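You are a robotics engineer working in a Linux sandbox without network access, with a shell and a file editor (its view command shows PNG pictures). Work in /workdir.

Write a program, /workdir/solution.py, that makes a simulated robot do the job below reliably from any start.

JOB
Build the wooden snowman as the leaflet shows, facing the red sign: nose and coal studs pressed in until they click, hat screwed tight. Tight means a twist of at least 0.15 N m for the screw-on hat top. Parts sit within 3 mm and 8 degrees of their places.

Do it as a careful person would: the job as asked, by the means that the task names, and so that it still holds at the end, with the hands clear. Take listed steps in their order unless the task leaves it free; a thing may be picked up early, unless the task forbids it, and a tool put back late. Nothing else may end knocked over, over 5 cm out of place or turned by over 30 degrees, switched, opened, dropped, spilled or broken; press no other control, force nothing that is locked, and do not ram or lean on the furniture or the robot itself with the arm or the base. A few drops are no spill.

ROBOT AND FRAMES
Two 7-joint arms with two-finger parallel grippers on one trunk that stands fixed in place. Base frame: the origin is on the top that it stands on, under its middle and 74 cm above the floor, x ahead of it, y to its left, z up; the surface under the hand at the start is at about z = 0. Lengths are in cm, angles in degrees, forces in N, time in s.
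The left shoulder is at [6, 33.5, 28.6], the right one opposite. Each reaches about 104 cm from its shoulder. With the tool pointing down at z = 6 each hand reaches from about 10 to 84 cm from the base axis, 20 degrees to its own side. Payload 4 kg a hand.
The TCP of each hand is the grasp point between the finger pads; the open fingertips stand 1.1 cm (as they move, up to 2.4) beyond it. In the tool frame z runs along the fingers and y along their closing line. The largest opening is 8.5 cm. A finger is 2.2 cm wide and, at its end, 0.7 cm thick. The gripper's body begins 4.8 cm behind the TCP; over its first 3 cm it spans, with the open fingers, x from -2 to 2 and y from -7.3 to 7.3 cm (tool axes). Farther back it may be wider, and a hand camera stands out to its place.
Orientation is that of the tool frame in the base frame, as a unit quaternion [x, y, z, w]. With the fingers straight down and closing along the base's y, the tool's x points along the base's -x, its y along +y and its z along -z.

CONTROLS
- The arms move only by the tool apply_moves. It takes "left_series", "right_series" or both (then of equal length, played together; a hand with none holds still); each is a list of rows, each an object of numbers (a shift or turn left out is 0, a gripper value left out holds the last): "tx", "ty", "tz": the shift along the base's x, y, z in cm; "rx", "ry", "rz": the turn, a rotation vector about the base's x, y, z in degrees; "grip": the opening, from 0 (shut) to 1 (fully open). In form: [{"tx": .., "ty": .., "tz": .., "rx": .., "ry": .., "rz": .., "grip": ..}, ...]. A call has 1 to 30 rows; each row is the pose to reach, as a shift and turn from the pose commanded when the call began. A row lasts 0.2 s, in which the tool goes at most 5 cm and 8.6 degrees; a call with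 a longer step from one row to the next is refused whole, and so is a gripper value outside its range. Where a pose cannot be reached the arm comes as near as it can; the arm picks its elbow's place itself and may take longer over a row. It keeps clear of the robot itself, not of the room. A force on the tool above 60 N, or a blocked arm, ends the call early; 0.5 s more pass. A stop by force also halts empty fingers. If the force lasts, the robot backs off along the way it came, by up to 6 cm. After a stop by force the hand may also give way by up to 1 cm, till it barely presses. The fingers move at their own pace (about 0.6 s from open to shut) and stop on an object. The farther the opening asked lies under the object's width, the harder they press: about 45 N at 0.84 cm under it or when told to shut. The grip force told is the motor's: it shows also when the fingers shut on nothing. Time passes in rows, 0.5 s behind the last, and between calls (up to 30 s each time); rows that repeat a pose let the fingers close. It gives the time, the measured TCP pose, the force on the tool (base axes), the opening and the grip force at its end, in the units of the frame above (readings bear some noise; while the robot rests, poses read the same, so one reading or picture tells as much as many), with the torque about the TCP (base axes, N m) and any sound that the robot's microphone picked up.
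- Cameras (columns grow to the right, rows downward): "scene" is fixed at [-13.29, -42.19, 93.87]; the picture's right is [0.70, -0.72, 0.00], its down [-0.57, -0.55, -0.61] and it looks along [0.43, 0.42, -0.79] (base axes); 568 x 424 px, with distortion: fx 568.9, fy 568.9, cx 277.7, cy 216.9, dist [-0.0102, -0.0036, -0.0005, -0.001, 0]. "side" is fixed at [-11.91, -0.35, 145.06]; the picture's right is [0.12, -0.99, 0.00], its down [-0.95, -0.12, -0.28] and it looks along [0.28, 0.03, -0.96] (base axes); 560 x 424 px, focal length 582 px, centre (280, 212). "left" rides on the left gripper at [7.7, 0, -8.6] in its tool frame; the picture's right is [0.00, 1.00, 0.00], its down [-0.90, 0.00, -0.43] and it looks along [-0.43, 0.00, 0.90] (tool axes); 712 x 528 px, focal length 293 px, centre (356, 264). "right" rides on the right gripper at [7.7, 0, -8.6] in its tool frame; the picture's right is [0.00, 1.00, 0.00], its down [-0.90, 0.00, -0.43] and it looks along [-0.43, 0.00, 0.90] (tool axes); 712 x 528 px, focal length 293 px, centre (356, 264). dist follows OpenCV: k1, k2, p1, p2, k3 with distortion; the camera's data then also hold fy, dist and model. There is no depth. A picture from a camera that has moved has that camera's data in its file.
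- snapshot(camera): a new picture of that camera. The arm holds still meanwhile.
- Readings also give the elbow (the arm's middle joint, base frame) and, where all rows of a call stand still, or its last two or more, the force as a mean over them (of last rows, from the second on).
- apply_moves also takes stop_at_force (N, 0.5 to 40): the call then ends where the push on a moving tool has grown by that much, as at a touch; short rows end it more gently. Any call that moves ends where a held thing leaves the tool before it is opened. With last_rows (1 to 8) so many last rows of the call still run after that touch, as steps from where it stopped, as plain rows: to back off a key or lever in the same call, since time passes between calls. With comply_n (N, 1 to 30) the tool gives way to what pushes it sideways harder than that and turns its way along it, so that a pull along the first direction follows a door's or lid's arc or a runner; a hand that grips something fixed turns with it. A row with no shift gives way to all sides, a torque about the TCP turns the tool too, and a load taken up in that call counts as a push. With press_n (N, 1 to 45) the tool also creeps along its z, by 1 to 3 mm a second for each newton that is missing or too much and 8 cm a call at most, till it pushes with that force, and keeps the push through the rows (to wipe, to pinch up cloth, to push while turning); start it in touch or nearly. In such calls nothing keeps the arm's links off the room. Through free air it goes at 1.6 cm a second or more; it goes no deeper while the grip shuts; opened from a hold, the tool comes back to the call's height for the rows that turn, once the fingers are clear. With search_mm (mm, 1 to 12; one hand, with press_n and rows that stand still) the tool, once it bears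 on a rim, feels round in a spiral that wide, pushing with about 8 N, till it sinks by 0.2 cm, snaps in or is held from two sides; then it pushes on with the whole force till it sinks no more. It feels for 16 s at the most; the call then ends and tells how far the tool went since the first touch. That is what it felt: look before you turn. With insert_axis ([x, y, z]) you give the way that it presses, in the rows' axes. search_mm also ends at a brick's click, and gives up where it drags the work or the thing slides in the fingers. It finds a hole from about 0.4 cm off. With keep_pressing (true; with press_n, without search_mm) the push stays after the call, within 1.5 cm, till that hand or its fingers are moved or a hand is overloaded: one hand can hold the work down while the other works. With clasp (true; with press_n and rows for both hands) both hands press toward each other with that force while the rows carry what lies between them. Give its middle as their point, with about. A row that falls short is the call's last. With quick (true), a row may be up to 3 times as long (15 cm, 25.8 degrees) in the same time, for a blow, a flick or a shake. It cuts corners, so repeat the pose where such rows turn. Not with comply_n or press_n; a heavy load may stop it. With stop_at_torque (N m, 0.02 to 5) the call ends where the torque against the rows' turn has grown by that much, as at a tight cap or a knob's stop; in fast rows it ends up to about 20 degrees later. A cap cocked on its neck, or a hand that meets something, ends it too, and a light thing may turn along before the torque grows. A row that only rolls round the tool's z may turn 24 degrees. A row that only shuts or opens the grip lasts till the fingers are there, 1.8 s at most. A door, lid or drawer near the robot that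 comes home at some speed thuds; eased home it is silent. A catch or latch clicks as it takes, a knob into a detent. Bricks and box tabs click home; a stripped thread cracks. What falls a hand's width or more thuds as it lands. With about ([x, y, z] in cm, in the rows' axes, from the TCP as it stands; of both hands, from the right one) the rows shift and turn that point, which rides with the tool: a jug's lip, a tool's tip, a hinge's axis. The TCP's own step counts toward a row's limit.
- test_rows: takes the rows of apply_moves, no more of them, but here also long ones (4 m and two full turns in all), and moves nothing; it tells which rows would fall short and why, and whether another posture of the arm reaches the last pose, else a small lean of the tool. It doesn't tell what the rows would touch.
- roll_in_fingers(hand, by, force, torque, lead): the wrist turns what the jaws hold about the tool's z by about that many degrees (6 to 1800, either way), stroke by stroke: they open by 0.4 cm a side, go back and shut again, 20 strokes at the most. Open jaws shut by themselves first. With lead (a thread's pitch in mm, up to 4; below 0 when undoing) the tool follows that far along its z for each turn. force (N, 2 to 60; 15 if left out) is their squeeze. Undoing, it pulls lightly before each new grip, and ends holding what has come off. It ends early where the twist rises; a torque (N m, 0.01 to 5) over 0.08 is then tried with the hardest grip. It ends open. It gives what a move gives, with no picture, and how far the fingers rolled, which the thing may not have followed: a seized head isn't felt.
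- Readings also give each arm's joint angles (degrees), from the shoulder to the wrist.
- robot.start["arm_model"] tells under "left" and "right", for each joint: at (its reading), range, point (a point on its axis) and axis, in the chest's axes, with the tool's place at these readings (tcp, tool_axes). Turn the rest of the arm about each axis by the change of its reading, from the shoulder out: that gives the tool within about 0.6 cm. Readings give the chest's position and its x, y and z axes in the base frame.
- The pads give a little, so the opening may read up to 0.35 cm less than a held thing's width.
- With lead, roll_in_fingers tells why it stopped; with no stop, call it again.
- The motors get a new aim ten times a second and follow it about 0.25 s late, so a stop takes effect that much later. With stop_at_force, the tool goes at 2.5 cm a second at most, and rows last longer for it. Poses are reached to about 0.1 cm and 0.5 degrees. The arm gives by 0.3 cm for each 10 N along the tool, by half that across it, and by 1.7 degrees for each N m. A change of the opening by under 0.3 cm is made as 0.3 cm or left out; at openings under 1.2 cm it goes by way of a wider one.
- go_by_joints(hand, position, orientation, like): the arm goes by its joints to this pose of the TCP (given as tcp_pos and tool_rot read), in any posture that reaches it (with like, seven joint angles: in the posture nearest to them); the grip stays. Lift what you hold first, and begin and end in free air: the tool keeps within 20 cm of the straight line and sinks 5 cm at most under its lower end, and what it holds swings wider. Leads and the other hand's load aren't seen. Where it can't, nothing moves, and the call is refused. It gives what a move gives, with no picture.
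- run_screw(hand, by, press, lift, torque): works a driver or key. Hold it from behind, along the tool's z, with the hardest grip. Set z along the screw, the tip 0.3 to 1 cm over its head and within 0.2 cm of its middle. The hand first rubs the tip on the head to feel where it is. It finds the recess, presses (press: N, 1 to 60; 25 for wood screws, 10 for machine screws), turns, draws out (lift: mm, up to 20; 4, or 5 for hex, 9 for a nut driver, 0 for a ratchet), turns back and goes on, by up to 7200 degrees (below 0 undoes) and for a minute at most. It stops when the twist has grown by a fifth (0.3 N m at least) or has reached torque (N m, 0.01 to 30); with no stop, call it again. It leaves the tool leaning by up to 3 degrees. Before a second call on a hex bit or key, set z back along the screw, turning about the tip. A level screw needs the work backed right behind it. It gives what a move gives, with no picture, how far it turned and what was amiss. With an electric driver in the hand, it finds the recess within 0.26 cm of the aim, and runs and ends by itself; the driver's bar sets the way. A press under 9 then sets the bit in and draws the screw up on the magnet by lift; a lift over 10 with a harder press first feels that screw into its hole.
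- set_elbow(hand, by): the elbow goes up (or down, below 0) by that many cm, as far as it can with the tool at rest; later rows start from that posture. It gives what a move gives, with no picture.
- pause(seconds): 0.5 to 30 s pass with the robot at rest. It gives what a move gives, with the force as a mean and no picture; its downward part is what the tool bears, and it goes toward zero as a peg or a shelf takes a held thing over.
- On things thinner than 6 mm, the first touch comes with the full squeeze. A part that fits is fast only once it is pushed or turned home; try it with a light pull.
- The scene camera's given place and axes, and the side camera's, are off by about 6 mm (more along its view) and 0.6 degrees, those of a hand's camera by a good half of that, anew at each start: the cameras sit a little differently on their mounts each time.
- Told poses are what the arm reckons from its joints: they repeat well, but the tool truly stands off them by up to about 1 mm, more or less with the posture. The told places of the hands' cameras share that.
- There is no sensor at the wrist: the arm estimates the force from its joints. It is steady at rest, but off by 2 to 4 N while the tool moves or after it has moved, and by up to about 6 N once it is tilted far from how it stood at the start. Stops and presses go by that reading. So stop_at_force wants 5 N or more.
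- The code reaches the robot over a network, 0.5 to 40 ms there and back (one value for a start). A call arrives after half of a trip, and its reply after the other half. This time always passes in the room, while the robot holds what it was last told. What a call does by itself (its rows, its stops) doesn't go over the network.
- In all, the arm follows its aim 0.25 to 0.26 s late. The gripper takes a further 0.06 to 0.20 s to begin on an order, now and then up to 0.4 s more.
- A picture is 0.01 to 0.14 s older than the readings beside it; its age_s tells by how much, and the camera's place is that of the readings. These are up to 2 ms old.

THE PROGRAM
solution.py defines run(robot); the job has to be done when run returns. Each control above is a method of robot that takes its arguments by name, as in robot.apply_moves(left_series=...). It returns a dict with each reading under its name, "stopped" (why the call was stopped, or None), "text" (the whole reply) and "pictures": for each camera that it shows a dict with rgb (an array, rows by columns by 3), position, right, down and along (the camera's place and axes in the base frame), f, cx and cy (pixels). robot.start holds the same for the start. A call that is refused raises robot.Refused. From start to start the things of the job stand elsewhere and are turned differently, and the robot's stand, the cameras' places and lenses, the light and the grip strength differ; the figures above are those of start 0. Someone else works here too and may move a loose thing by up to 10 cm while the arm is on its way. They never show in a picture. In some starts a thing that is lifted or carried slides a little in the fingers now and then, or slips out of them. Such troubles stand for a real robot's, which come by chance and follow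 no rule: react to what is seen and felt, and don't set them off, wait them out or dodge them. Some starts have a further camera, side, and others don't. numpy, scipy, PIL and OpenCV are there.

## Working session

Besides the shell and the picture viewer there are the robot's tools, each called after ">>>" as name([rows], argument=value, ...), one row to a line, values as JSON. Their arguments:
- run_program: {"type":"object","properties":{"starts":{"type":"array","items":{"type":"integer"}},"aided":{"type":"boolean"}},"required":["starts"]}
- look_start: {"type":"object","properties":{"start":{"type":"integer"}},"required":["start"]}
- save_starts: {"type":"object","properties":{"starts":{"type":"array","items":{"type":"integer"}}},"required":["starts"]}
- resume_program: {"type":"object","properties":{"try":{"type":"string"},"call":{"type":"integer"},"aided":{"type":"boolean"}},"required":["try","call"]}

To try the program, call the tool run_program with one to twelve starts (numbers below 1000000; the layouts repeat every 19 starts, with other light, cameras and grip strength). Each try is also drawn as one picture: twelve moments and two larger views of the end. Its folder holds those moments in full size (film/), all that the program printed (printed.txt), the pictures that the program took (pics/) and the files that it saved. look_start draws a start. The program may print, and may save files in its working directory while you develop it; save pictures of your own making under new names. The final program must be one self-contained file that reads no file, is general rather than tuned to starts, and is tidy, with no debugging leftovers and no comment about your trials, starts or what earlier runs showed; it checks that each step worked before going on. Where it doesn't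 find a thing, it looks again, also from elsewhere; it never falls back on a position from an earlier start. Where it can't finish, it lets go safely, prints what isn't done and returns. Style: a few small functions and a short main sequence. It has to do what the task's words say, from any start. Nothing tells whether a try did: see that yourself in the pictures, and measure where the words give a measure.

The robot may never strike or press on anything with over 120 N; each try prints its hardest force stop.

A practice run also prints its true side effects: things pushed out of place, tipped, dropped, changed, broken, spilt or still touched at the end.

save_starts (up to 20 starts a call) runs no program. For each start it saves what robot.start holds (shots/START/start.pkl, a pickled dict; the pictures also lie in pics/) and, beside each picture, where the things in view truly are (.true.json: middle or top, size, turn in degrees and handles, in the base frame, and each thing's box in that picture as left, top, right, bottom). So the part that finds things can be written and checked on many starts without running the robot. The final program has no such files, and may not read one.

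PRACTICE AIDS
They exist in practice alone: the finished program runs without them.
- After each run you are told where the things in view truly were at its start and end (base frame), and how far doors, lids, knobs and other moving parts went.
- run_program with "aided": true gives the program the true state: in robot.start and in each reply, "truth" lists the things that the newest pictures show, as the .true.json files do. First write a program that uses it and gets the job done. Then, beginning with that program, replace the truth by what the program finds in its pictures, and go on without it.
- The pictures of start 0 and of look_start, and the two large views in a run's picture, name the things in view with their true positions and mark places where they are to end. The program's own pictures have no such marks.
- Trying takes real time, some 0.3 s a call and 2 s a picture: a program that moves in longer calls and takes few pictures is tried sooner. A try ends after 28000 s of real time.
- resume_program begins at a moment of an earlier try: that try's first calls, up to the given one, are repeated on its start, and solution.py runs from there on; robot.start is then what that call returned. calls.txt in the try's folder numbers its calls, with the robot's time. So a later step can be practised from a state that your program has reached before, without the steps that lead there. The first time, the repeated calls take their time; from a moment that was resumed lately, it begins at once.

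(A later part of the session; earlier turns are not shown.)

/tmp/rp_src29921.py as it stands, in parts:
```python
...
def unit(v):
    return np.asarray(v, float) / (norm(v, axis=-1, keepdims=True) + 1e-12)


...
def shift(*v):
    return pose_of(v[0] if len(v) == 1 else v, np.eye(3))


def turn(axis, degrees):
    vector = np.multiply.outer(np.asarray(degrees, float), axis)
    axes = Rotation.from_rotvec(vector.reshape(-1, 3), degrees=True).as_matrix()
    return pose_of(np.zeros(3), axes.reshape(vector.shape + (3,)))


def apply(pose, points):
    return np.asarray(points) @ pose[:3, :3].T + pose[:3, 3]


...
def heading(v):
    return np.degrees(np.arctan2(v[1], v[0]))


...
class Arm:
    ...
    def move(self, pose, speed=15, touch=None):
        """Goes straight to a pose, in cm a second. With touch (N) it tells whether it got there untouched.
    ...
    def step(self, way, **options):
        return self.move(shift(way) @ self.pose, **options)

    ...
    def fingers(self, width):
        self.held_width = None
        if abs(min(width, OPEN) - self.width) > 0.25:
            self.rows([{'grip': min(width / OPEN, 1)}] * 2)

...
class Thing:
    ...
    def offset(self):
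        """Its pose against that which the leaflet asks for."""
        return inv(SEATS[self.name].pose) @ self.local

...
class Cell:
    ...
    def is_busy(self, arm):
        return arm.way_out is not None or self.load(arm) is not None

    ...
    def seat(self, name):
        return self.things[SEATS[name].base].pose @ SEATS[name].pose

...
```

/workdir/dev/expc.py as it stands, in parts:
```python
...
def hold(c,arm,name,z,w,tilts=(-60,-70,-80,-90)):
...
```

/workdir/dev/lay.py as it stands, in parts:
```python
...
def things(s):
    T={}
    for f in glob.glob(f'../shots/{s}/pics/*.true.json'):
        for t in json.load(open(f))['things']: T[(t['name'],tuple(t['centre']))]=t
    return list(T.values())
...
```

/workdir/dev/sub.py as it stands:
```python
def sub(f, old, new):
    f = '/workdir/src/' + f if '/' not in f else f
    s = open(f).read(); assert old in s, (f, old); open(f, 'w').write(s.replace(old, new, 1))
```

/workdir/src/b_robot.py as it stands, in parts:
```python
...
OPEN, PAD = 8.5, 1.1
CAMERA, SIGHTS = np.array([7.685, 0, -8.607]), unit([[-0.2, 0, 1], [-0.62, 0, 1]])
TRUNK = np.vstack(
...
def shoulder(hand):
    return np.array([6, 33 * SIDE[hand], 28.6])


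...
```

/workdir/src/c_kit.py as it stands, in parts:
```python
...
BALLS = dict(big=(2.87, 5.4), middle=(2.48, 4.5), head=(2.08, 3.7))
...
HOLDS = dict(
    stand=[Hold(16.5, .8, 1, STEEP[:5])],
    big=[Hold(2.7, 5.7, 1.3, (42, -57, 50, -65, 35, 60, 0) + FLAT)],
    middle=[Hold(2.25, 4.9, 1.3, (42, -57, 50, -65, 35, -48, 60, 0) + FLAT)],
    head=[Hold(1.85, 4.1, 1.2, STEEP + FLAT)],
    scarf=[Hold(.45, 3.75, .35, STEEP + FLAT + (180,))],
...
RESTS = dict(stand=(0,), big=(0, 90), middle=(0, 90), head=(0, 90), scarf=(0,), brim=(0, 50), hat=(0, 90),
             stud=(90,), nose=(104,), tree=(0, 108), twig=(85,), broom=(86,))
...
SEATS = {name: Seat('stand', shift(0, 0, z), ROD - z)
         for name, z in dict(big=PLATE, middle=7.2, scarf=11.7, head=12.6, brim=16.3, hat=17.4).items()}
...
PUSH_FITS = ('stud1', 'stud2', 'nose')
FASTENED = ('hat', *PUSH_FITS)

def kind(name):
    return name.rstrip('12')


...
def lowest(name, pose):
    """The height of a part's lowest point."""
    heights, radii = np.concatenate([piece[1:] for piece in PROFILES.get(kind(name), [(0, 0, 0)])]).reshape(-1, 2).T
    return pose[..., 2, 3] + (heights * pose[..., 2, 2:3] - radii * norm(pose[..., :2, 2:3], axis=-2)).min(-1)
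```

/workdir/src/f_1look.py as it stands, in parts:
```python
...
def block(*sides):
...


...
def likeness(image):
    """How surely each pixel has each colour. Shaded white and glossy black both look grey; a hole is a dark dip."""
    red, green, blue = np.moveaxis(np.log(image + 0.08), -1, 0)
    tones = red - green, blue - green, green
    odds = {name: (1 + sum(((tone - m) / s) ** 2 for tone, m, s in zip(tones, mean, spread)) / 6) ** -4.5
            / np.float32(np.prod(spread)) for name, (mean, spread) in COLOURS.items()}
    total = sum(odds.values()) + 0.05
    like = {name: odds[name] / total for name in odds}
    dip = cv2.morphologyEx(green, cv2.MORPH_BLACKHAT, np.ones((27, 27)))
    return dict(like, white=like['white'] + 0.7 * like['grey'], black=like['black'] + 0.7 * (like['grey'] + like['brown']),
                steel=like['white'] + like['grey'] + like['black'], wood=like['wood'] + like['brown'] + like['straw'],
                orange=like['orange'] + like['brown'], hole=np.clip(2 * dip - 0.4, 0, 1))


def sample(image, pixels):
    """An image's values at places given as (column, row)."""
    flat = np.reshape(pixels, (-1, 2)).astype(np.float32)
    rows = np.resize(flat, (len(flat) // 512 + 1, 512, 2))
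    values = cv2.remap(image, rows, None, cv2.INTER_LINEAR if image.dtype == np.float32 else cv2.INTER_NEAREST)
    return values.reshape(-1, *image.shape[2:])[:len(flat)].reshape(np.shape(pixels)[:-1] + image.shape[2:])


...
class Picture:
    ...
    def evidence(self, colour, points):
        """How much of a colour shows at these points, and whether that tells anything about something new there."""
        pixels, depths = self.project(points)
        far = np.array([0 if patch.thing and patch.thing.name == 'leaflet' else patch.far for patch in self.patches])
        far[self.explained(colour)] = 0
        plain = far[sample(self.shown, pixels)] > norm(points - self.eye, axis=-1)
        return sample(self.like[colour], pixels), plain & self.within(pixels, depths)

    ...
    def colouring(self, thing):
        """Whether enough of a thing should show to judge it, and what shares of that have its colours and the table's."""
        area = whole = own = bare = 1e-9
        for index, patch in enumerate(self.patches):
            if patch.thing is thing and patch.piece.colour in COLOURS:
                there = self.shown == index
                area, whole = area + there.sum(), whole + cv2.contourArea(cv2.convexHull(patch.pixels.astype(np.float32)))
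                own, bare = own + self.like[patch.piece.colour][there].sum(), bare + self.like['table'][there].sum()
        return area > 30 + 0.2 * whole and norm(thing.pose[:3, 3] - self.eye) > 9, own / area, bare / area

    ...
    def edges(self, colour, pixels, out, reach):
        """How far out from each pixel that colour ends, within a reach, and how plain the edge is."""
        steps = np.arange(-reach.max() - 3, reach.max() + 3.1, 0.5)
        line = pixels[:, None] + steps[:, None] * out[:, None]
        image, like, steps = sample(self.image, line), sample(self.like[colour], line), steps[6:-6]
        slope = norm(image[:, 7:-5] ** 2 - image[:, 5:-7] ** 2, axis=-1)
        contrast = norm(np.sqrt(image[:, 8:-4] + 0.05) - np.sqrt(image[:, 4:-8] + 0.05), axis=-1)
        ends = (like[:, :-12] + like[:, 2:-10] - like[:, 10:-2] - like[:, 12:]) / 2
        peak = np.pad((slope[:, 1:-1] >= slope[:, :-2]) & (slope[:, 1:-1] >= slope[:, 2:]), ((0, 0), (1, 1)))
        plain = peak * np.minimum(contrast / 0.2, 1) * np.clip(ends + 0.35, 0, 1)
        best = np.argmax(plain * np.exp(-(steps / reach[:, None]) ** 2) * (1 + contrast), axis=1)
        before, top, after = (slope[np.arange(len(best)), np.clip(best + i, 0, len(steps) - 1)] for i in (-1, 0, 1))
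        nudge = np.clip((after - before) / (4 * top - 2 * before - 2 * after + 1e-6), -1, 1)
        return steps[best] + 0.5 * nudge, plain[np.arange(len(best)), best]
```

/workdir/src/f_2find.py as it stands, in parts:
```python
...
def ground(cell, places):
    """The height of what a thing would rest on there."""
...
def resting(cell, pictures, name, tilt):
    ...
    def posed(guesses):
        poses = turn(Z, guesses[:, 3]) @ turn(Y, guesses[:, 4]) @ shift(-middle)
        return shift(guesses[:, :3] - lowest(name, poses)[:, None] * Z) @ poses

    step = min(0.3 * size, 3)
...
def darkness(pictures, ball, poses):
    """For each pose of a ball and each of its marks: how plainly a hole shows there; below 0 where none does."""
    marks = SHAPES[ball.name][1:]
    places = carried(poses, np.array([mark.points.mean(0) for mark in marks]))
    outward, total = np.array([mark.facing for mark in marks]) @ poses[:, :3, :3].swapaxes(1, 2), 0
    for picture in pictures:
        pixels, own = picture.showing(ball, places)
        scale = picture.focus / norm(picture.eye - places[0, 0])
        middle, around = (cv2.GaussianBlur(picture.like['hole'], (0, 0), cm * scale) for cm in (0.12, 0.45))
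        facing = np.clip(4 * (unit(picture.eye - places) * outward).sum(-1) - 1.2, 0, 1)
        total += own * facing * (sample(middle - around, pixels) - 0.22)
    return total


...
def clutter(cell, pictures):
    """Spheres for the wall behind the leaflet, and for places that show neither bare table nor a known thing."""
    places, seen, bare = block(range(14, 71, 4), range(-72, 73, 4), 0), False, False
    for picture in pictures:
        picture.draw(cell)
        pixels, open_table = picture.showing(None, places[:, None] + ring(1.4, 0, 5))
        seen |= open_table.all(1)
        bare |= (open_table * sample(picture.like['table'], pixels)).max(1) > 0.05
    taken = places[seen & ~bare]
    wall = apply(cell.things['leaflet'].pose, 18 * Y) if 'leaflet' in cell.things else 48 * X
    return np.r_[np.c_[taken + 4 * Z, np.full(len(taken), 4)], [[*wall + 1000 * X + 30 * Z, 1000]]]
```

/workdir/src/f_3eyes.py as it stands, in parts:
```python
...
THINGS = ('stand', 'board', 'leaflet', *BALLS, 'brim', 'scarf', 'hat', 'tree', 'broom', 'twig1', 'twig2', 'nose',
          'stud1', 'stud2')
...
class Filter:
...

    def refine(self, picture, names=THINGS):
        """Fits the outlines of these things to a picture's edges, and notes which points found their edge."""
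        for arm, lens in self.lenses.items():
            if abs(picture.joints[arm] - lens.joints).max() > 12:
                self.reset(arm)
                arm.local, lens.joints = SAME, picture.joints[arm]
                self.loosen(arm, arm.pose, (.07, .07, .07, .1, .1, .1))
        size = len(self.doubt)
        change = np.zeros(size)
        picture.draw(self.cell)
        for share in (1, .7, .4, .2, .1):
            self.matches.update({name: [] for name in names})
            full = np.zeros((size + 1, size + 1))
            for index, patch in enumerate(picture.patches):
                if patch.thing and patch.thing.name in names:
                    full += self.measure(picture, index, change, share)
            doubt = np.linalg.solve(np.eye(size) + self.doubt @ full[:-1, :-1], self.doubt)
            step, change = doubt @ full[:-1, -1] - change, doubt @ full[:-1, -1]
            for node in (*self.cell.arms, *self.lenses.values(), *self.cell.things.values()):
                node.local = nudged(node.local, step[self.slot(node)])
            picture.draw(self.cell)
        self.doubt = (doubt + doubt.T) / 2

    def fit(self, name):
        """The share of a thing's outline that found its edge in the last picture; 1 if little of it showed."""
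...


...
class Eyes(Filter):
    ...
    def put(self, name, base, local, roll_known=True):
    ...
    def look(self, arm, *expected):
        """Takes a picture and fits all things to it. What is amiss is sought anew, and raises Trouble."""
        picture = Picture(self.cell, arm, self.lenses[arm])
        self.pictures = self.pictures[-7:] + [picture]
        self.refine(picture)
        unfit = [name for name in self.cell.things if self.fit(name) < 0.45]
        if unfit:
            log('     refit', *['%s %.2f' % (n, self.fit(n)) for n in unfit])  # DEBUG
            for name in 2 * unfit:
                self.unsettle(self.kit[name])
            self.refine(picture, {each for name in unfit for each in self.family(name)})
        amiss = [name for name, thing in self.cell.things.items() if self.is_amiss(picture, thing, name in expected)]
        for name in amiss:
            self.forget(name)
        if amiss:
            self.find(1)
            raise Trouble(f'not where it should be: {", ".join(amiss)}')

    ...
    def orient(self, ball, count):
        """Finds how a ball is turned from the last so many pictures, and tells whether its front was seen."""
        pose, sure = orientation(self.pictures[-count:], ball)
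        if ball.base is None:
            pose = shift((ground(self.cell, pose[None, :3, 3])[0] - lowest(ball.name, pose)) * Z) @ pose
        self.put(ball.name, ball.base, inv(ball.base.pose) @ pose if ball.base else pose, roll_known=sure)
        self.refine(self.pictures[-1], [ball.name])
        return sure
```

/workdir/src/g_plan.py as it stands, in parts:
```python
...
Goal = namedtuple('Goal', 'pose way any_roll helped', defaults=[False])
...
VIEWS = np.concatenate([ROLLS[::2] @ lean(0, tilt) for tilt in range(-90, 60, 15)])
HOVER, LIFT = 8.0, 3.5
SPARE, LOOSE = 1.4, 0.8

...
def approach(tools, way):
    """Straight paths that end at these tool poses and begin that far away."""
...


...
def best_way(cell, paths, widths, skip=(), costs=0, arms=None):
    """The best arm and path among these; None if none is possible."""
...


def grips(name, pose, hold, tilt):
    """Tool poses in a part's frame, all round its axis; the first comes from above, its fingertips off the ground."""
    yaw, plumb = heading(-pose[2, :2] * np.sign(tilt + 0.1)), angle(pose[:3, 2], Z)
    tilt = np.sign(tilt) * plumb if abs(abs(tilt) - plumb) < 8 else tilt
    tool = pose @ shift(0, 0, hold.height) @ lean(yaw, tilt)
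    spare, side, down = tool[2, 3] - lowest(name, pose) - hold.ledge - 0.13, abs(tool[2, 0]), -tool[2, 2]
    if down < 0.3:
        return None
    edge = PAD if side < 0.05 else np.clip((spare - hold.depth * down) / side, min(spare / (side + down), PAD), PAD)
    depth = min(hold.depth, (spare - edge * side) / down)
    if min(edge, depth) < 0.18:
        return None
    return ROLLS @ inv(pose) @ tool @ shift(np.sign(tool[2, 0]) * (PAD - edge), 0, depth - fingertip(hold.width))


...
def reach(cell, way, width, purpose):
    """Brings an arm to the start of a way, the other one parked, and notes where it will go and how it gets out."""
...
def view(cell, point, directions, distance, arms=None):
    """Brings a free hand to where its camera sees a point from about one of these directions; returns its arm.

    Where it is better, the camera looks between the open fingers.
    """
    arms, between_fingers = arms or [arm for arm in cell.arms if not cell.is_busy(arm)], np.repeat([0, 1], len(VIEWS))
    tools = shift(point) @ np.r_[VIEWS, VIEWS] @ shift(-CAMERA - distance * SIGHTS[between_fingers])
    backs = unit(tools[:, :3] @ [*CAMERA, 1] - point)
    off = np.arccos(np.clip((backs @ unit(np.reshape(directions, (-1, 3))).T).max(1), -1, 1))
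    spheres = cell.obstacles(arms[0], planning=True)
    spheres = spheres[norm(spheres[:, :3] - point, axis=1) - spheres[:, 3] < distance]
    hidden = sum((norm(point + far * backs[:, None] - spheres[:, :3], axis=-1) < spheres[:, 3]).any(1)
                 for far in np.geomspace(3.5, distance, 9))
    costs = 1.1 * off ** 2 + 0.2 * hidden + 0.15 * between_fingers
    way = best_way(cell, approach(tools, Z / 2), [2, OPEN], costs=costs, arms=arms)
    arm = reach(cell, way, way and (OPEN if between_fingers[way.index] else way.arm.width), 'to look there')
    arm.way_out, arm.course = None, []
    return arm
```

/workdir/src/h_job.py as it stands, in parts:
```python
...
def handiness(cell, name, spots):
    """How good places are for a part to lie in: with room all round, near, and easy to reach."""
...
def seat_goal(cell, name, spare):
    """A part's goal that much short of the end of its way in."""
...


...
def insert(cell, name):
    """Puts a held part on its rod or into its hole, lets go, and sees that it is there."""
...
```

```bash
cd /workdir; cat src/h_job.py
```

```text
# ---------------------------------------------------------------- looking about

def survey(cell):
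    """Looks over the whole table from above, each time from other places, and finds what is missing."""
    for arm in sorted(cell.arms, key=is_parked):
        for x, y in ((38, 28), (14, 28), (24, 2)):
            point = [x, y * SIDE[arm.hand], 0] + cell.chance.normal(0, 1 + 60 * cell.daring, 3) * (X + Y)
            cell.eyes.look(view(cell, point, Z - 0.25 * X, 42, [arm]))
    cell.eyes.find(6)
    cell.clutter = clutter(cell, cell.eyes.pictures[-6:])


def search(cell, name):
    """Looks for a thing from two sides where it was last; failing that, everywhere."""
    if name in cell.eyes.lost and PICTURES_NEEDED.get(name, 1) <= 2 and cell.setbacks[name] % 3 < 2:
        point = cell.eyes.lost[name] * (X + Y) + 3 * Z
        for side in (1, -1):
            cell.eyes.look(view(cell, point, [-0.4, 0.5 * side, 1], 23 if name in PUSH_FITS else 32))
        del cell.eyes.lost[name]
        cell.eyes.find(2, 0.7 * CONVINCING)
    else:
        survey(cell)
    if name not in cell.things and name not in cell.eyes.lost:
        raise Trouble(f'the {kind(name)} is not in sight')


def face(cell, name):
    """Looks at a ball from its front, going round it till the front shows; tells whether it did."""
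    ball = cell.things[name]
    front = ball.pose[:3, 0] * (X + Y) if ball.base else -X
    for count, yaw in enumerate((0, 100, -100, 180), 1):
        middle = apply(ball.pose, BALLS[name][1] / 2 * Z)
        cell.eyes.look(view(cell, middle, apply(turn(Z, yaw), front) + (0.55 if ball.base else 0.85) * Z, 21), name)
        if cell.eyes.orient(ball, count):
            return True
    if ball.base:
        raise Trouble(f'the front of the {name} ball is not in sight')
    return False


def inspect(cell, name):
    """Measures the finished snowman anew, from its front and from both sides."""
    cell.eyes.stir(*SEATS)
    for yaw, distance in ((-60, 27), (0, 27), (60, 27), (20, 40)):
        pose = cell.things[name].pose @ turn(Z, yaw)
        cell.eyes.look(view(cell, apply(pose, 10 * Z), pose[:3, 0] + 0.6 * Z, distance), *SEATS)
    cell.inspected = True


# ---------------------------------------------------------------- taking and putting down

def widths_of(arm):
    return arm.width, arm.width + LOOSE


def plan_delivery(cell, part, goal):
    """The best way for a held part to a goal; its index is that of the roll."""
    arm, rolls = part.base, ROLLS if goal.any_roll else ROLLS[:1]
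    paths, costs = delivering(cell, arm, goal.pose @ rolls @ inv(part.local), goal)
    return best_way(cell, paths, widths_of(arm), costs=costs, arms=[arm])


def close_in(arm, tool, name):
    """Brings open fingers round a part, feeling for what may be in the way."""
    arm.move(tool @ shift(0, 0, (inv(tool) @ arm.pose)[2, 3] + 1))
    if not arm.move(tool, touch=12):
        raise Trouble(f'something is in the way to the {kind(name)}')
    arm.move(tool)


def take(cell, name, plan):
    """Looks at a part from just before it, grips it and lifts it."""
    (way, grip, hold), part = plan, cell.things[name]
    arm = reach(cell, way, min(hold.width + SPARE, OPEN), f'to the {kind(name)}')
    planned, lift = part.pose @ grip, lift_of(part)
    cell.eyes.look(arm, name)
    if differ(part.pose @ grip, planned, 0.8, 10):
        raise Trouble(f'the {kind(name)} does not lie as it seemed to')
    close_in(arm, part.pose @ grip, name)
    arm.fingers(0)
    if abs(arm.width - hold.width) > 0.4:
        cell.eyes.forget(name)
        raise Trouble(f'the fingers missed the {kind(name)}')
    arm.held_width, arm.way_out, arm.course, arm.attempts = arm.width, None, [], 0
    local = inv(arm.pose) @ part.pose
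    cell.fastened.discard(name)
    cell.eyes.put(name, arm, shift(-apply(local, hold.height * Z)[1] * Y) @ local, cell.eyes.roll_doubt(part) < 15)
    arm.step(lift, speed=5)


def handiness(cell, name, spots):
    """How good places are for a part to lie in: with room all round, near, and easy to reach."""
    others = [thing.body() for thing in cell.things.values() if thing.name != name]
    spheres = np.vstack([TRUNK, cell.clutter, [[*cell.site[:3, 3], DISC + 4]]] + others)
    spheres = spheres[spheres[:, 2] < 12]
    room = (norm(spots[:, None, :2] - spheres[:, :2], axis=-1) - spheres[:, 3]).min(1)
    merit = np.minimum(room, 8) - 0.06 * norm(spots - cell.things[name].pose[:3, 3], axis=1)
    return merit + cell.chance.normal(0, 0.3, len(spots)) - abs(spots[:, :2] - [30, -5]) @ [0.1, 0.06]


def rests(cell, name):
    """Goals for putting a part down, the better ones first; if it is due, first those that it can be fetched from."""
    if name == 'stand':
        return [Goal(cell.site @ shift(0.05 * Z), LIFT * Z, False)]
    spots, goals = block(range(16, 42, 3), range(-36, 40, 3), 0), []
    spots = spots[np.argsort(-handiness(cell, name, spots))]
    for tilt, (attempt, drop) in itertools.product(RESTS[kind(name)], enumerate((0.05, 0.05, 0.05, 0.05, 0.4, 0.4, 0.9, 0.9))):
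        yaw = cell.chance.uniform(0, 360) if tilt else 180
        pose = shift(spots[3 * attempt]) @ turn(Z, yaw) @ turn(Y, tilt) @ shift(0, 0, -HOLDS[kind(name)][0].height)
        goals.append(Goal(shift(0, 0, drop - lowest(name, pose)) @ pose, LIFT * Z, bool(tilt or attempt or name not in BALLS)))
    due = all(map(cell.is_seated, list(SEATS)[:list(SEATS).index(name)])) and 'stand' in cell.things
    return itertools.chain((goal for goal in goals if due and plan_fetch(cell, Thing(name, None, goal.pose))), goals)


def put_down(cell, name, *preferred):
    part = cell.things[name]
    arm = part.base
    for goal in itertools.chain(preferred, rests(cell, name)):
        way = plan_delivery(cell, part, goal)
        if way:
            break
    reach(cell, way, widths_of(arm)[1], f'to put the {kind(name)} down')
    arm.move(way.path[-1], touch=7)
    cell.eyes.put(name, None, shift(0, 0, -lowest(name, part.pose)) @ part.pose, roll_known=False)
    back_out(cell, arm)
    cell.eyes.look(view(cell, part.pose[:3, 3], Z - 0.4 * X, 32 if name == 'stand' else 22), name)


def nudge(cell, name):
    """Pushes a loose part a little way toward more room, with shut fingers."""
    part, ways = cell.things[name], []
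    body, floor, tools = part.body(), lowest(name, part.pose), VIEWS[48:] @ shift(0, 0, -fingertip(0))
    middle = np.r_[body[:, :2].mean(0), floor]
    tools[:, 2, 3] += 0.25 - hand_gaps(tools, 0, TRUNK)[1].min(1)
    for push in ring(1, 0, 12) if name in SEATS and part.base is None else ():
        behind = ((middle - body[:, :3]) @ push + body[:, 3]).max() + 1.6
        starts, stroke = shift(middle - behind * push) @ tools, (behind + 4) * push
        paths = np.concatenate([approach(starts, -4 * starts[:, :3, 2]), approach(starts, stroke)[:, ::-1]], 1)
        paths = paths[hand_gaps(starts, 0, body)[0].min(1) > 0.2]
        cost = -0.1 * handiness(cell, name, middle[None] + 6 * push)[0]
        ways += [best_way(cell, paths, [0], [name], cost)] if len(paths) else []
    way = best_of(filter(None, ways))
    arm = reach(cell, way, 0, f'to get at the {kind(name)}')
    cell.eyes.look(arm, name)
    cell.eyes.forget(name)
    if arm.move(way.path[0] @ shift(4 * Z), touch=8):
        arm.move(way.path[-1], touch=8)
    arm.way_out = arm.pose[:3, 3] - 4 * arm.pose[:3, 2], 0


def set_aside(cell, name):
    """Moves a part to where it's out of the way or easier to take."""
    for goal in rests(cell, name):
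        plan = plan_transfer(cell, cell.things[name], goal, HOLDS[kind(name)])
        if plan:
            take(cell, name, plan)
            return put_down(cell, name, goal)
    nudge(cell, name)
    raise Trouble(f'the {kind(name)} could not be gripped as it lay')


# ---------------------------------------------------------------- building

def stop_gap(name):
    """How far from its seat a part's straight way in ends."""
    return 0.75 if name == 'hat' else 0.2 if name in ('tree', *PUSH_FITS) else 0.05


def seat_goal(cell, name, spare):
    """A part's goal that much short of the end of its way in."""
    seat, gap = cell.seat(name), stop_gap(name) + spare
    way = (SEATS[name].depth + 2.2 - gap) * seat[:3, 2]
    return Goal(seat @ shift(gap * Z), way, name not in BALLS, SEATS[name].base in BALLS)


def plan_fetch(cell, part):
    return plan_transfer(cell, part, seat_goal(cell, part.name, 0.1), HOLDS[kind(part.name)][:1])


def is_accessible(cell, name, skip):
    """Whether a hand has room at a part's seat once these things are gone."""
    hold, goal, pose = HOLDS[kind(name)][0], seat_goal(cell, name, 0.1), turn(Y, RESTS[kind(name)][0])
    arounds = [around for tilt in hold.tilts if (around := grips(name, pose, hold, tilt)) is not None]
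    return any(delivery_merit(cell, arm, around, goal, hold, skip).max() > 0.3 for around in arounds for arm in cell.arms)


def loose_parts(cell, place):
    """The parts that lie loose, and how far they are from a place, the nearest first."""
    gaps = {name: (norm(thing.body()[:, :2] - place[:2], axis=1) - thing.body()[:, 3]).min()
            for name, thing in cell.things.items() if name in SEATS and thing.base is None}
    return dict(sorted(gaps.items(), key=lambda item: item[1]))


def in_the_way(cell, site):
    """The loose parts that lie where the stand and the fingers need room; a tall one needs more."""
    return [name for name, gap in loose_parts(cell, site[:3, 3]).items()
            if gap < DISC + 1 + cell.things[name].body()[:, 2].max()]


def choose_site(cell, name):
    """Settles where the stand is to be: turned a little to the right arm, with room for a hand on either side."""
    trial, stand = copy.copy(cell), Thing(name, None, SAME)
    trial.things = {each: thing for each, thing in cell.things.items() if each not in (name, *SEATS)}
    fixed = np.vstack([cell.clutter] + [thing.body() for thing in trial.things.values()])
    trial.things.update({each: Thing(each, stand, SEATS[each].pose) for each in ON_ROD}, stand=stand)

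    def merit(site):
        room = (norm(fixed[:, :2] - site[:2, 3], axis=1) - fixed[:, 3]).min() - DISC
        return min(room, 5) - len(in_the_way(cell, site)) - abs(site[:2, 3] - [32, 14]) @ [0.3, 0.1]

    sites = sorted(shift(block(range(26, 38), range(2, 25), 0)), key=merit, reverse=True)
    for site, yaw in itertools.product(sites, (200, 190, 210)):
        cell.site = stand.local = site @ turn(Z, yaw)
        if all(is_accessible(trial, each, ()) for each in PUSH_FITS):
            return
    cell.site = sites[0] @ turn(Z, 200)


def set_up(cell, name):
    """Clears the stand's site, then moves the stand there."""
    blocking = in_the_way(cell, cell.site)
    set_aside(cell, blocking[0] if blocking else name)


def hindrance(cell, name):
    """The part that has to be moved before one can be fetched: a loose one that bars its seat, else that part itself."""
    loose = [name] + [each for each in loose_parts(cell, cell.site[:3, 3]) if each != name]
    return next((each for count, each in enumerate(loose, 1) if is_accessible(cell, name, loose[:count])), name)


def fetch(cell, name):
    """Takes a part so that it can go to its seat; where no grip allows that, it is first laid elsewhere."""
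    known = name not in BALLS or cell.eyes.roll_doubt(cell.things[name]) < 15 or face(cell, name)
    plan = (known or cell.setbacks[name] > 3) and plan_fetch(cell, cell.things[name])
    if not plan and cell.eyes.swap(name):
        plan = plan_fetch(cell, cell.things[name])
    if plan:
        return take(cell, name, plan)
    cell.setbacks[name] += 1
    set_aside(cell, hindrance(cell, name))


def line_up(cell, name, aim):
    """Brings a held part just before its rod or hole, watched from the side by the other hand.

    That hand then holds the stand if the part is to be pushed in sideways.
    """
    part, depth, seat = cell.things[name], SEATS[name].depth, cell.seat(name)
    arm, planned = part.base, aim(depth)
    sides = np.outer([1, -1], arm.pose[:3, 1]) + 0.22 * (Z + seat[:3, 2])
    helper = view(cell, apply(seat, (depth + 1) * Z), sides, 25)
    cell.eyes.unsettle(part)
    for gap in (1.4, 0.7, 0.25):
        if gap < 0.5 and SEATS[name].base in BALLS:
            hold_stand(cell, helper)
        cell.eyes.look(helper, SEATS[name].base)
        cell.eyes.look(arm)
        if differ(aim(depth), planned, 1.2, 9):
            raise Trouble(f'the {kind(name)} has shifted in the fingers')
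        arm.move(aim(depth + gap), speed=5)


def slide_in(cell, name, aim):
    """Moves a part that is lined up to its seat. On a rim that takes the push it feels for the way in."""
    part, axis = cell.things[name], cell.seat(name)[:3, 2]
    arm, end = part.base, stop_gap(name)
    free = arm.move(aim(max(SEATS[name].depth - 1.4, end)), touch=8)
    if not free and name != 'hat':
        arm.press(-axis, 9, search_mm=3.5)
    elif name in PUSH_FITS:
        arm.press(-axis, 9)
    left = (part.pose[:3, 3] - cell.seat(name)[:3, 3]) @ axis - end
    if left > 0.2 and name != 'hat':
        arm.step(-left * axis, touch=10)
    cell.eyes.stir(name)


def insert(cell, name):
    """Puts a held part on its rod or into its hole, lets go, and sees that it is there."""
    part, seat, end = cell.things[name], SEATS[name], stop_gap(name)
    arm, helper = part.base, cell.other(part.base)
    way, arm.attempts = plan_delivery(cell, part, seat_goal(cell, name, 0.4)), arm.attempts + 1
    if way is None or arm.attempts > 3:
        return put_down(cell, name)

    def aim(gap):
        return cell.seat(name) @ shift(gap * Z) @ ROLLS[way.index] @ inv(part.local)

    reach(cell, way, widths_of(arm)[1], f'to the place of the {kind(name)}')
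    line_up(cell, name, aim)
    slide_in(cell, name, aim)
    cell.eyes.look(helper)
    offset = inv(cell.seat(name)) @ part.pose
    log('   offset', offset[:3, 3], '%.1f' % angle(offset[:3, 2], Z))  # DEBUG
    if norm(offset[:3, 3]) > end + 0.45:
        raise Trouble(f'the {kind(name)} did not go in')
    if name == 'hat':
        hold_stand(cell, helper)
        arm.roll(360, TIGHT)
    rest = shift(np.clip(offset[2, 3], 0, 1) * (name in FASTENED) * Z) @ turn(Z, heading(offset[:, 0]))
    cell.eyes.put(name, cell.things[seat.base], seat.pose @ rest, roll_known=False)
    back_out(cell, arm)
    back_out(cell, helper)
    cell.eyes.stir(*BALLS if name == 'brim' else ())
    if name != 'hat':
        cell.eyes.look(helper if seat.base == 'stand' else arm, name)


def straighten(cell, name):
    """Turns a ball on the rod toward the sign."""
    ball, hold = cell.things[name], HOLDS[name][0]
    back = turn(Z, -np.clip(heading(ball.local[:, 0]), -50, 50))
    around = np.concatenate([shift(hold.height * Z) @ ROLLS[::2] @ lean(0, tilt) for tilt in (0, 42, -57, -70, -85)])
    around = around @ shift(0, 0, 1 - fingertip(hold.width))
    before, after = ball.pose @ around, ball.pose @ back @ around
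    paths = np.concatenate([approach(before, -6 * before[:, :3, 2]), approach(after, -6 * after[:, :3, 2])[:, ::-1]], 1)
    way = best_way(cell, paths, (hold.width, hold.width + SPARE), [name])
    arm = reach(cell, way, hold.width + SPARE, f'to turn the {name} ball')
    cell.eyes.look(arm, name)
    close_in(arm, ball.pose @ around[way.index], name)
    arm.fingers(0)
    arm.move(ball.pose @ back @ around[way.index])
    arm.way_out = way.path[-1, :3, 3], hold.width + SPARE
    cell.eyes.put(name, ball.base, ball.local @ back)
    back_out(cell, arm)
    cell.eyes.stir(*BALLS)


def click_in(cell, name):
    """Pinches a stud or the nose home against the back of its ball."""
    ball = cell.things[SEATS[name].base]
    radius, height = BALLS[ball.name]
    span = 2 * radius + length(name) - SEATS[name].depth
    around = np.array([lean(yaw, tilt) for yaw in (90, -90) for tilt in range(-50, -91, -8)])
    around = shift(span / 2 + 0.1 - radius, 0, height / 2) @ around @ shift(0, 0, 0.9 - fingertip(span))
    tools = ball.pose @ around
    way = best_way(cell, approach(tools, -6 * tools[:, :3, 2]), (span, OPEN), [ball.name, name])
    arm = reach(cell, way, OPEN, f'to press the {kind(name)} in')
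    cell.eyes.look(arm, name)
    close_in(arm, ball.pose @ around[way.index], name)
    for width in (span + 0.1, span - 0.3, 0):
        arm.fingers(width)
        if arm.reply.get('heard'):
            break
    home = arm.reply.get('heard') == 'snap' and arm.width < span + 0.2 or -0.25 < arm.width - span < 0.05
    if home:
        cell.fastened.add(name)
        cell.eyes.put(name, ball, SEATS[name].pose)
    back_out(cell, arm)
    cell.eyes.stir()
    cell.eyes.look(arm, name)
    if not home:
        raise Trouble(f'the {kind(name)} did not click')


def hold_stand(cell, arm):
    """Presses the stand to the table with shut fingers."""
    tools = np.array([turn(Z, yaw) @ shift(5.4, 0, PLATE + 0.4) @ lean(aside, tilt) @ shift(0, 0, -fingertip(0))
                      for yaw in range(30, 360, 30) for aside in (-30, 0, 30) for tilt in (-48, -60)])
    tools = cell.things['stand'].pose @ tools
    tools[:, 2, 3] += PAD * abs(tools[:, 2, 0])
    way = best_way(cell, approach(tools, -4 * tools[:, :3, 2]), [0], arms=[arm])
    reach(cell, way, 0, 'to hold the stand')
    arm.move(way.path[-1], touch=8)
    arm.lean_on(30)
    cell.eyes.stir()


def screw_tight(cell, name):
    """One hand holds the stand while the other screws the hat down."""
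    hat, hold = cell.things[name], HOLDS[name][0]
    around = grips(name, hat.pose, hold, 0)
    way = best_way(cell, approach(hat.pose @ around, 5 * Z), (hold.width, hold.width + SPARE), [name])
    arm = reach(cell, way, hold.width + SPARE, 'to the hat')
    hold_stand(cell, cell.other(arm))
    cell.eyes.look(arm, name)
    close_in(arm, hat.pose @ around[way.index], name)
    tight = any(arm.roll(900, TIGHT) for _ in range(4))
    cell.eyes.put(name, hat.base, SEATS[name].pose)
    back_out(cell, arm)
    back_out(cell, cell.other(arm))
    cell.eyes.stir()
    cell.eyes.look(view(cell, hat.pose[:3, 3], 0.3 * Z - X, 22), name)
    if not tight:
        raise Trouble('the hat is not tight')
    cell.fastened.add(name)


# ---------------------------------------------------------------- the job

MOST_STEPS, MOST_SETBACKS = 160, 10


def is_off(part):
    """Whether a seated part is farther from its place than is allowed."""
    offset = part.offset()
    return norm(offset[:3, 3]) > 0.28 or angle(offset[:3, 2], Z) > 7.5


def need(cell, name):
    """The action that a part needs next; None if it is done."""
    part = cell.things.get(name)
    if part is None:
        return search
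    if name == 'stand':
        if cell.site is None:
            return choose_site
        return set_up if part.base or differ(part.pose, cell.site, 1.5, 10) and not cell.is_seated('big') else None
    if not cell.is_seated(name):
        return insert if part.base else fetch
    if name in BALLS and not cell.is_seated('hat'):
        return face if cell.eyes.roll_doubt(part) > 2.5 else straighten if abs(heading(part.local[:, 0])) > 3.5 else None
    if name in FASTENED and (name not in cell.fastened or is_off(part)):
        return screw_tight if name == 'hat' else click_in
    return fetch if name not in ON_ROD and is_off(part) else None


def next_step(cell):
    """The leaflet's next step, unless a hand has to be emptied or something lost has to be found first."""
    steps = [(action, name) for name in ('stand', *SEATS) if (action := need(cell, name))]
    if steps and (steps[0][0] is insert or 'stand' not in cell.things):
        return steps[0]
    unload = [(put_down, cell.load(arm).name) for arm in cell.arms if cell.load(arm)]
    seek = [(search, name) for name in THINGS if cell.eyes.is_missing(name) and cell.setbacks[name] < 3]
    return next(iter(unload + seek + steps + [(inspect, 'stand')] * (not cell.inspected)), None)


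def let_go(cell):
    """Notes what has slipped out of the fingers, and gets the hands out of tight places."""
    for arm in cell.arms:
        if cell.load(arm) and arm.held_width is None:
            cell.eyes.forget(cell.load(arm).name)
            arm.fingers(arm.width + 1)
    for arm in cell.arms:
        back_out(cell, arm)


def build(cell):
    """Takes step after step till all is done, or till one part has failed too often."""
    name = 'stand'
    for _ in range(MOST_STEPS):
        try:
            let_go(cell)
            step = next_step(cell)
            if step is None or cell.setbacks[step[1]] >= MOST_SETBACKS:
                return
            action, name = step
            cell.inspected, cell.daring = False, 0.02 * cell.setbacks[name]
            action(cell, name)
        except (Trouble, cell.robot.Refused) as trouble:
            print(f'{name}: {trouble}')
            cell.setbacks[name] += 1
            cell.eyes.stir(name)


def clear_away(cell):
    """Puts down what the hands still hold, and parks an arm that is low or near the snowman."""
    for arm in 4 * cell.arms:
        try:
            let_go(cell)
            if cell.load(arm):
                put_down(cell, cell.load(arm).name)
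            if arm.pose[2, 3] < 15 or norm(arm.pose[:2, 3] - cell.eyes.kit['stand'].pose[:2, 3]) < 20:
                park(cell, arm)
        except (Trouble, cell.robot.Refused) as trouble:
            print(trouble)


def run(robot):
    cell = Cell(robot)
    build(cell)
    clear_away(cell)
    undone = [name for name in ('stand', *SEATS) if need(cell, name)]
    print(f'not done: {", ".join(undone)}' if undone else 'the snowman is built')
```

```bash
cd /workdir; cat dev/sub.py; cp -r src /tmp/src_022; cat > /tmp/p1.py <<'EOF'
import sys; sys.path.insert(0,'dev')
from sub import sub
# 1 memory
sub('src/f_1look.py', """    return dict(like, white=like['white'] + 0.7 * like['grey'], black=like['black'] + 0.7 * (like['grey'] + like['brown']),
                steel=like['white'] + like['grey'] + like['black'], wood=like['wood'] + like['brown'] + like['straw'],
                orange=like['orange'] + like['brown'], hole=np.clip(2 * dip - 0.4, 0, 1))
""", """    like.update(white=like['white'] + 0.7 * like['grey'], black=like['black'] + 0.7 * (like['grey'] + like['brown']),
                steel=like['white'] + like['grey'] + like['black'], wood=like['wood'] + like['brown'] + like['straw'],
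                orange=like['orange'] + like['brown'], hole=np.clip(2 * dip - 0.4, 0, 1))
    return {name: (255 * share).round().astype(np.uint8) for name, share in like.items()}
""")
sub('src/f_1look.py', '''"""How surely each pixel has each colour. Shaded white and glossy black both look grey; a hole is a dark dip."""''',
 '''"""How surely (0 to 255) each pixel has each colour. Shaded white and glossy black look grey; a hole is a dark dip."""''')
sub('src/f_1look.py', "cv2.INTER_LINEAR if image.dtype == np.float32 else cv2.INTER_NEAREST", "cv2.INTER_NEAREST if image.dtype == np.int16 else cv2.INTER_LINEAR")
sub('src/f_1look.py', "return sample(self.like[colour], pixels), plain", "return sample(self.like[colour], pixels) / 255, plain")
sub('src/f_1look.py', "own / area, bare / area", "own / area / 255, bare / area / 255")
sub('src/f_1look.py', "sample(self.like[colour], line), steps[6:-6]", "sample(self.like[colour], line) / 255, steps[6:-6]")
sub('src/f_2find.py', "cv2.GaussianBlur(picture.like['hole'], (0, 0), cm * scale) for cm in (0.12, 0.45))", "cv2.GaussianBlur(picture.like['hole'] / np.float32(255), (0, 0), cm * scale) for cm in (0.12, 0.45))")
sub('src/f_2find.py', "sample(picture.like['table'], pixels)).max(1) > 0.05", "sample(picture.like['table'], pixels)).max(1) > 12")
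# 3 grips
sub('src/c_kit.py', """    return pose[..., 2, 3] + (heights * pose[..., 2, 2:3] - radii * norm(pose[..., :2, 2:3], axis=-2)).min(-1)
""", '''    return pose[..., 2, 3] + (heights * pose[..., 2, 2:3] - radii * norm(pose[..., :2, 2:3], axis=-2)).min(-1)


def grounded(name, pose, level=0):
    """A part's pose, raised or lowered so that it rests at that level."""
    return shift(np.multiply.outer(level - lowest(name, pose), Z)) @ pose
''')
sub('src/c_kit.py', "FASTENED = ('hat', *PUSH_FITS)", "FASTENED, PARTS = ('hat', *PUSH_FITS), ('stand', *SEATS)")
sub('src/g_plan.py', "tool[2, 3] - lowest(name, pose) - hold.ledge", "tool[2, 3] - max(lowest(name, pose), 0) - hold.ledge")
sub('src/h_job.py', "seat_goal(cell, name, 0.1), turn(Y, RESTS[kind(name)][0])", "seat_goal(cell, name, 0.1), grounded(name, turn(Y, RESTS[kind(name)][0]))")
sub('src/f_2find.py', """        poses = turn(Z, guesses[:, 3]) @ turn(Y, guesses[:, 4]) @ shift(-middle)
        return shift(guesses[:, :3] - lowest(name, poses)[:, None] * Z) @ poses
""", """        return shift(guesses[:, :3]) @ grounded(name, turn(Z, guesses[:, 3]) @ turn(Y, guesses[:, 4]) @ shift(-middle))
""")
sub('src/f_3eyes.py', "pose = shift((ground(self.cell, pose[None, :3, 3])[0] - lowest(ball.name, pose)) * Z) @ pose", "pose = grounded(ball.name, pose, ground(self.cell, pose[None, :3, 3])[0])")
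# 4 rests
sub('src/h_job.py', """    merit = np.minimum(room, 8) - 0.06 * norm(spots - cell.things[name].pose[:3, 3], axis=1)
    return merit + cell.chance.normal(0, 0.3, len(spots)) - abs(spots[:, :2] - [30, -5]) @ [0.1, 0.06]
""", """    cramped = np.maximum(29 - norm(abs(spots[:, :2]) - shoulder('left')[:2], axis=1), 0)
    merit = np.minimum(room, 8) - 2 * np.maximum(3.5 - room, 0) - 0.3 * cramped - abs(spots[:, :2] - [30, -5]) @ [0.1, 0.06]
    return merit - 0.06 * norm(spots - cell.things[name].pose[:3, 3], axis=1) + cell.chance.normal(0, 0.3, len(spots))
""")
sub('src/h_job.py', """    spots, goals = block(range(16, 42, 3), range(-36, 40, 3), 0), []
    spots = spots[np.argsort(-handiness(cell, name, spots))]
    for tilt, (attempt, drop) in itertools.product(RESTS[kind(name)], enumerate((0.05, 0.05, 0.05, 0.05, 0.4, 0.4, 0.9, 0.9))):
        yaw = cell.chance.uniform(0, 360) if tilt else 180
        pose = shift(spots[3 * attempt]) @ turn(Z, yaw) @ turn(Y, tilt) @ shift(0, 0, -HOLDS[kind(name)][0].height)
        goals.append(Goal(shift(0, 0, drop - lowest(name, pose)) @ pose, LIFT * Z, bool(tilt or attempt or name not in BALLS)))
""", """    spots, goals = block(range(25 if name in BALLS else 16, 44, 3), range(-36, 40, 3), 0), []
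    spots = spots[np.argsort(-handiness(cell, name, spots))]
    for tilt, (attempt, drop) in itertools.product(RESTS[kind(name)], enumerate(6 * [0.05] + 3 * [0.4] + 3 * [0.9])):
        yaw = cell.chance.uniform(0, 360) if tilt else 180
        pose = shift(spots[int(attempt ** 1.6)]) @ turn(Z, yaw) @ turn(Y, tilt) @ shift(-HOLDS[kind(name)][0].height * Z)
        goals.append(Goal(grounded(name, pose, drop), LIFT * Z, bool(tilt or attempt or name not in BALLS)))
""")
# 5 line_up
sub('src/h_job.py', """    sides = np.outer([1, -1], arm.pose[:3, 1]) + 0.22 * (Z + seat[:3, 2])
""", """    beyond = apply(seat, [1, 1, 0] * (inv(seat) @ arm.pose)[:3, 2]) - seat[:3, 3]
    sides = np.outer([1, -1], arm.pose[:3, 1]) + beyond + 0.22 * (Z + seat[:3, 2])
""")
sub('src/h_job.py', "if norm(offset[:3, 3]) > end + 0.45:", "if norm(offset[:3, 3]) > end + (0.27 if name in PUSH_FITS else 0.45):")
# 6 put_down
sub('src/h_job.py', """    arm.move(way.path[-1], touch=7)
    cell.eyes.put(name, None, shift(0, 0, -lowest(name, part.pose)) @ part.pose, roll_known=False)
""", """    arm.move(shift(-0.25 * Z) @ way.path[-1], touch=7)
    cell.eyes.put(name, None, grounded(name, part.pose), roll_known=False)
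""")
# 7 slide_in
sub('src/h_job.py', """    left = (part.pose[:3, 3] - cell.seat(name)[:3, 3]) @ axis - end
    if left > 0.2 and name != 'hat':
        arm.step(-left * axis, touch=10)
""", """    for _ in range(3):
        left = (part.pose[:3, 3] - cell.seat(name)[:3, 3]) @ axis - end
        if left < 0.2 or name == 'hat' or arm.step(-left * axis, touch=10):
            break
""")
# 8 refit
sub('src/f_3eyes.py', """        self.refine(picture)
        unfit = [name for name in self.cell.things if self.fit(name) < 0.45]
""", """        self.refine(picture, ('board', *PARTS))
        unfit = [name for name, thing in self.cell.things.items() if name in PARTS and self.fit(name) < 0.45
                 and (name in expected or norm(thing.pose[:3, 3] - picture.eye) < 35)]
""")
sub('src/f_3eyes.py', "def refine(self, picture, names=THINGS):", "def refine(self, picture, names):")
# 9 search
sub('src/h_job.py', "    if name not in cell.things and name not in cell.eyes.lost:\n", "    if name not in cell.things:\n")
sub('src/h_job.py', "steps = [(action, name) for name in ('stand', *SEATS) if", "steps = [(action, name) for name in PARTS if")
sub('src/h_job.py', "undone = [name for name in ('stand', *SEATS) if", "undone = [name for name in PARTS if")
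sub('src/h_job.py', "if each not in (name, *SEATS)}", "if each not in PARTS}")
sub('src/h_job.py', "heading(part.local[:, 0])) > 3.5", "heading(part.local[:, 0])) > 3")
# 2 views
sub('src/b_robot.py', "CAMERA, SIGHTS = np.array([7.685, 0, -8.607]), unit([[-0.2, 0, 1], [-0.62, 0, 1]])", "CAMERA = np.array([7.685, 0, -8.607])")
sub('src/g_plan.py', "HOVER, LIFT = 8.0, 3.5\n", """# Where a point may show to a hand's camera: ahead, between the open fingers, or to a side; and what each costs.
SIGHTS, SIGHT_COSTS = unit([[-.2, 0, 1], [-.62, 0, 1], [-.25, .7, 1], [-.25, -.7, 1]]), np.array([0, .15, .3, .3])
HOVER, LIFT = 8.0, 3.5
""")
sub('src/g_plan.py', '''    """Brings a free hand to where its camera sees a point from about one of these directions; returns its arm.

    Where it is better, the camera looks between the open fingers.
    """
    arms, between_fingers = arms or [arm for arm in cell.arms if not cell.is_busy(arm)], np.repeat([0, 1], len(VIEWS))
    tools = shift(point) @ np.r_[VIEWS, VIEWS] @ shift(-CAMERA - distance * SIGHTS[between_fingers])
''', '''    """Brings a free hand to where its camera sees a point from about one of these directions; returns its arm."""
    arms = arms or [arm for arm in cell.arms if not cell.is_busy(arm)]
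    sights, turns = np.divmod(np.arange(len(SIGHTS) * len(VIEWS)), len(VIEWS))
    tools = shift(point) @ VIEWS[turns] @ shift(-CAMERA - distance * SIGHTS[sights])
''')
sub('src/g_plan.py', '''    costs = 1.1 * off ** 2 + 0.2 * hidden + 0.15 * between_fingers
    way = best_way(cell, approach(tools, Z / 2), [2, OPEN], costs=costs, arms=arms)
    arm = reach(cell, way, way and (OPEN if between_fingers[way.index] else way.arm.width), 'to look there')
''', '''    costs = 2 * off ** 2 + 0.2 * hidden + SIGHT_COSTS[sights]
    for tried in np.array_split(np.argsort(costs), 3):
        if way := best_way(cell, approach(tools[tried], Z / 2), [2, OPEN], costs=costs[tried], arms=arms):
            break
    arm = reach(cell, way, way and (OPEN if sights[tried[way.index]] == 1 else way.arm.width), 'to look there')
''')
sub('src/h_job.py', "front) + (0.55 if ball.base else 0.85) * Z, 21)", "front) + 0.55 * Z, 21)")
sub('src/h_job.py', "plan = (known or cell.setbacks[name] > 3) and", "plan = (known or cell.setbacks[name] % 2 == 0) and")
EOF
python /tmp/p1.py; cat dev/t20.py; cat dev/rp.py
```

```text
def sub(f, old, new):
    f = '/workdir/src/' + f if '/' not in f else f
    s = open(f).read(); assert old in s, (f, old); open(f, 'w').write(s.replace(old, new, 1))
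from rp import *
import rp,re; rp.log=lambda *a:None
for name in BALLS:
    rows=[]
    for s in (303,305,306,308):
        L=open(rundir(f'022:{s}')+'/log.txt').read()
        for k in [int(m) for m in re.findall(r'look (\d+) \w+ '+name+r'\n(?:     .*\n)*   orient',L)][:4]:
            cell,d,arm=cell_at(f'022:{s}',k); pic=Picture(cell,arm,cell.eyes.lenses[arm]); cell.eyes.refine(pic); ball=cell.things[name]
            if ball.base: continue
            keep=SHAPES[name][2]; r=[]
            for dz in (0,.07,.14,.21,.28):
                SHAPES[name][2]=spot(shift((BALLS[name][1]-dz)*Z),.47); r.append(darkness([pic],ball,ball.pose[None])[0,1])
            SHAPES[name][2]=keep; rows.append([unit(pic.eye-ball.pose[:3,3]-BALLS[name][1]*Z)[2]]+r)
    rows=np.array(rows); print(name); print(rows[np.argsort(rows[:,0])][[0,1,2,len(rows)//2,-1]])
"""Replay of logged looks with the current source."""
import sys, glob, pickle, time, os, numpy as np
sys.path.insert(0, '/workdir/dev')
from PIL import Image
import vis
src = ''.join(open(f).read() + '\n' for f in sorted(glob.glob('/workdir/src/[a-z]_*.py'))) + open('/workdir/dev/log.py').read().split('_look = Eyes.look')[0]
SRC = f'/tmp/rp_src{os.getpid()}.py'; open(SRC, 'w').write(src); exec(compile(src, SRC, 'exec'))
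log = print
def rundir(r): return r if '/' in r else glob.glob('/workdir/runs/' + r.replace(':', '_start'))[0]
def load(run, k):
    d = pickle.load(open(rundir(run) + '/look_%03d.pkl' % k, 'rb'))
    f = sorted((x for x in glob.glob(rundir(run) + '/pics/*.png') if not os.path.basename(x).startswith('000')), key=lambda x: int(os.path.basename(x).split('_')[0]))[k - 1:]
    p = d['reply']['pictures'][d['hand']]; assert d['hand'] in f[0]
    d['file'] = f[0]; p['rgb'] = np.array(Image.open(f[0]).convert('RGB')); return d
class Tape:
    class Refused(Exception): pass
    def __init__(s, d): s.start = s.r = d['reply']; s.n = 0
    def snapshot(s, camera): return s.r
def cell_at(run, k):
    d = load(run, k); cell = Cell(Tape(d)); restore(cell, d['before']); return cell, d, cell.arms[d['hand'] == 'right']
def feed(cell, d):
    cell.robot.r = d['reply']
    for a in cell.arms: a.note(d['reply'])
    return cell.arms[d['hand'] == 'right']
def overlay(cell, pic, zoom=2, box=None, dots=True):
    im = cv2.resize((pic.image * pic.lens.table).clip(0, 255).astype(np.uint8), None, fx=zoom, fy=zoom, interpolation=cv2.INTER_CUBIC)
    pic.draw(cell)
    for k, p in enumerate(pic.patches[1:], 1):
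        if p.thing is None or not dots: continue
        for q in pic.rim(k)[1]: cv2.circle(im, tuple((((q + .5) * zoom - .5) * 16).round().astype(int).tolist()), 12, (255, 0, 255), -1, cv2.LINE_AA, 4)
    return im[box[1] * zoom:box[3] * zoom, box[0] * zoom:box[2] * zoom] if box else im
def around(pic, point, half):
    u, v = np.clip(pic.project(np.array(point))[0], half, [712 - half, 528 - half]).astype(int); return u - half, v - half, u + half, v + half
def tiles(ims, cols):
    ims = list(ims) + [ims[0] * 0] * (-len(ims) % cols)
    return np.vstack([np.hstack(ims[i:i + cols]) for i in range(0, len(ims), cols)])
if __name__ == '__main__':
    # rp.py run out thing half zoom cols looks...
    run, out, name, half, zoom, cols = sys.argv[1:7]; ims = []
    for k in map(int, sys.argv[7:]):
        cell, d, arm = cell_at(run, k); at = apply(cell.things[name].pose, MIDDLE.get(kind(name), 0) * Z) if name in cell.things else cell.seat(name)[:3, 3]
        pic = Picture(cell, arm, cell.eyes.lenses[arm]); cell.eyes.refine(pic)
        im = overlay(cell, pic, int(zoom), around(pic, at, int(half)) if int(half) else None).copy(); cv2.putText(im, str(k), (4, 18), 0, .6, (255, 255, 0), 2); ims.append(im)
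    vis.save(out, tiles(ims, int(cols)))
```

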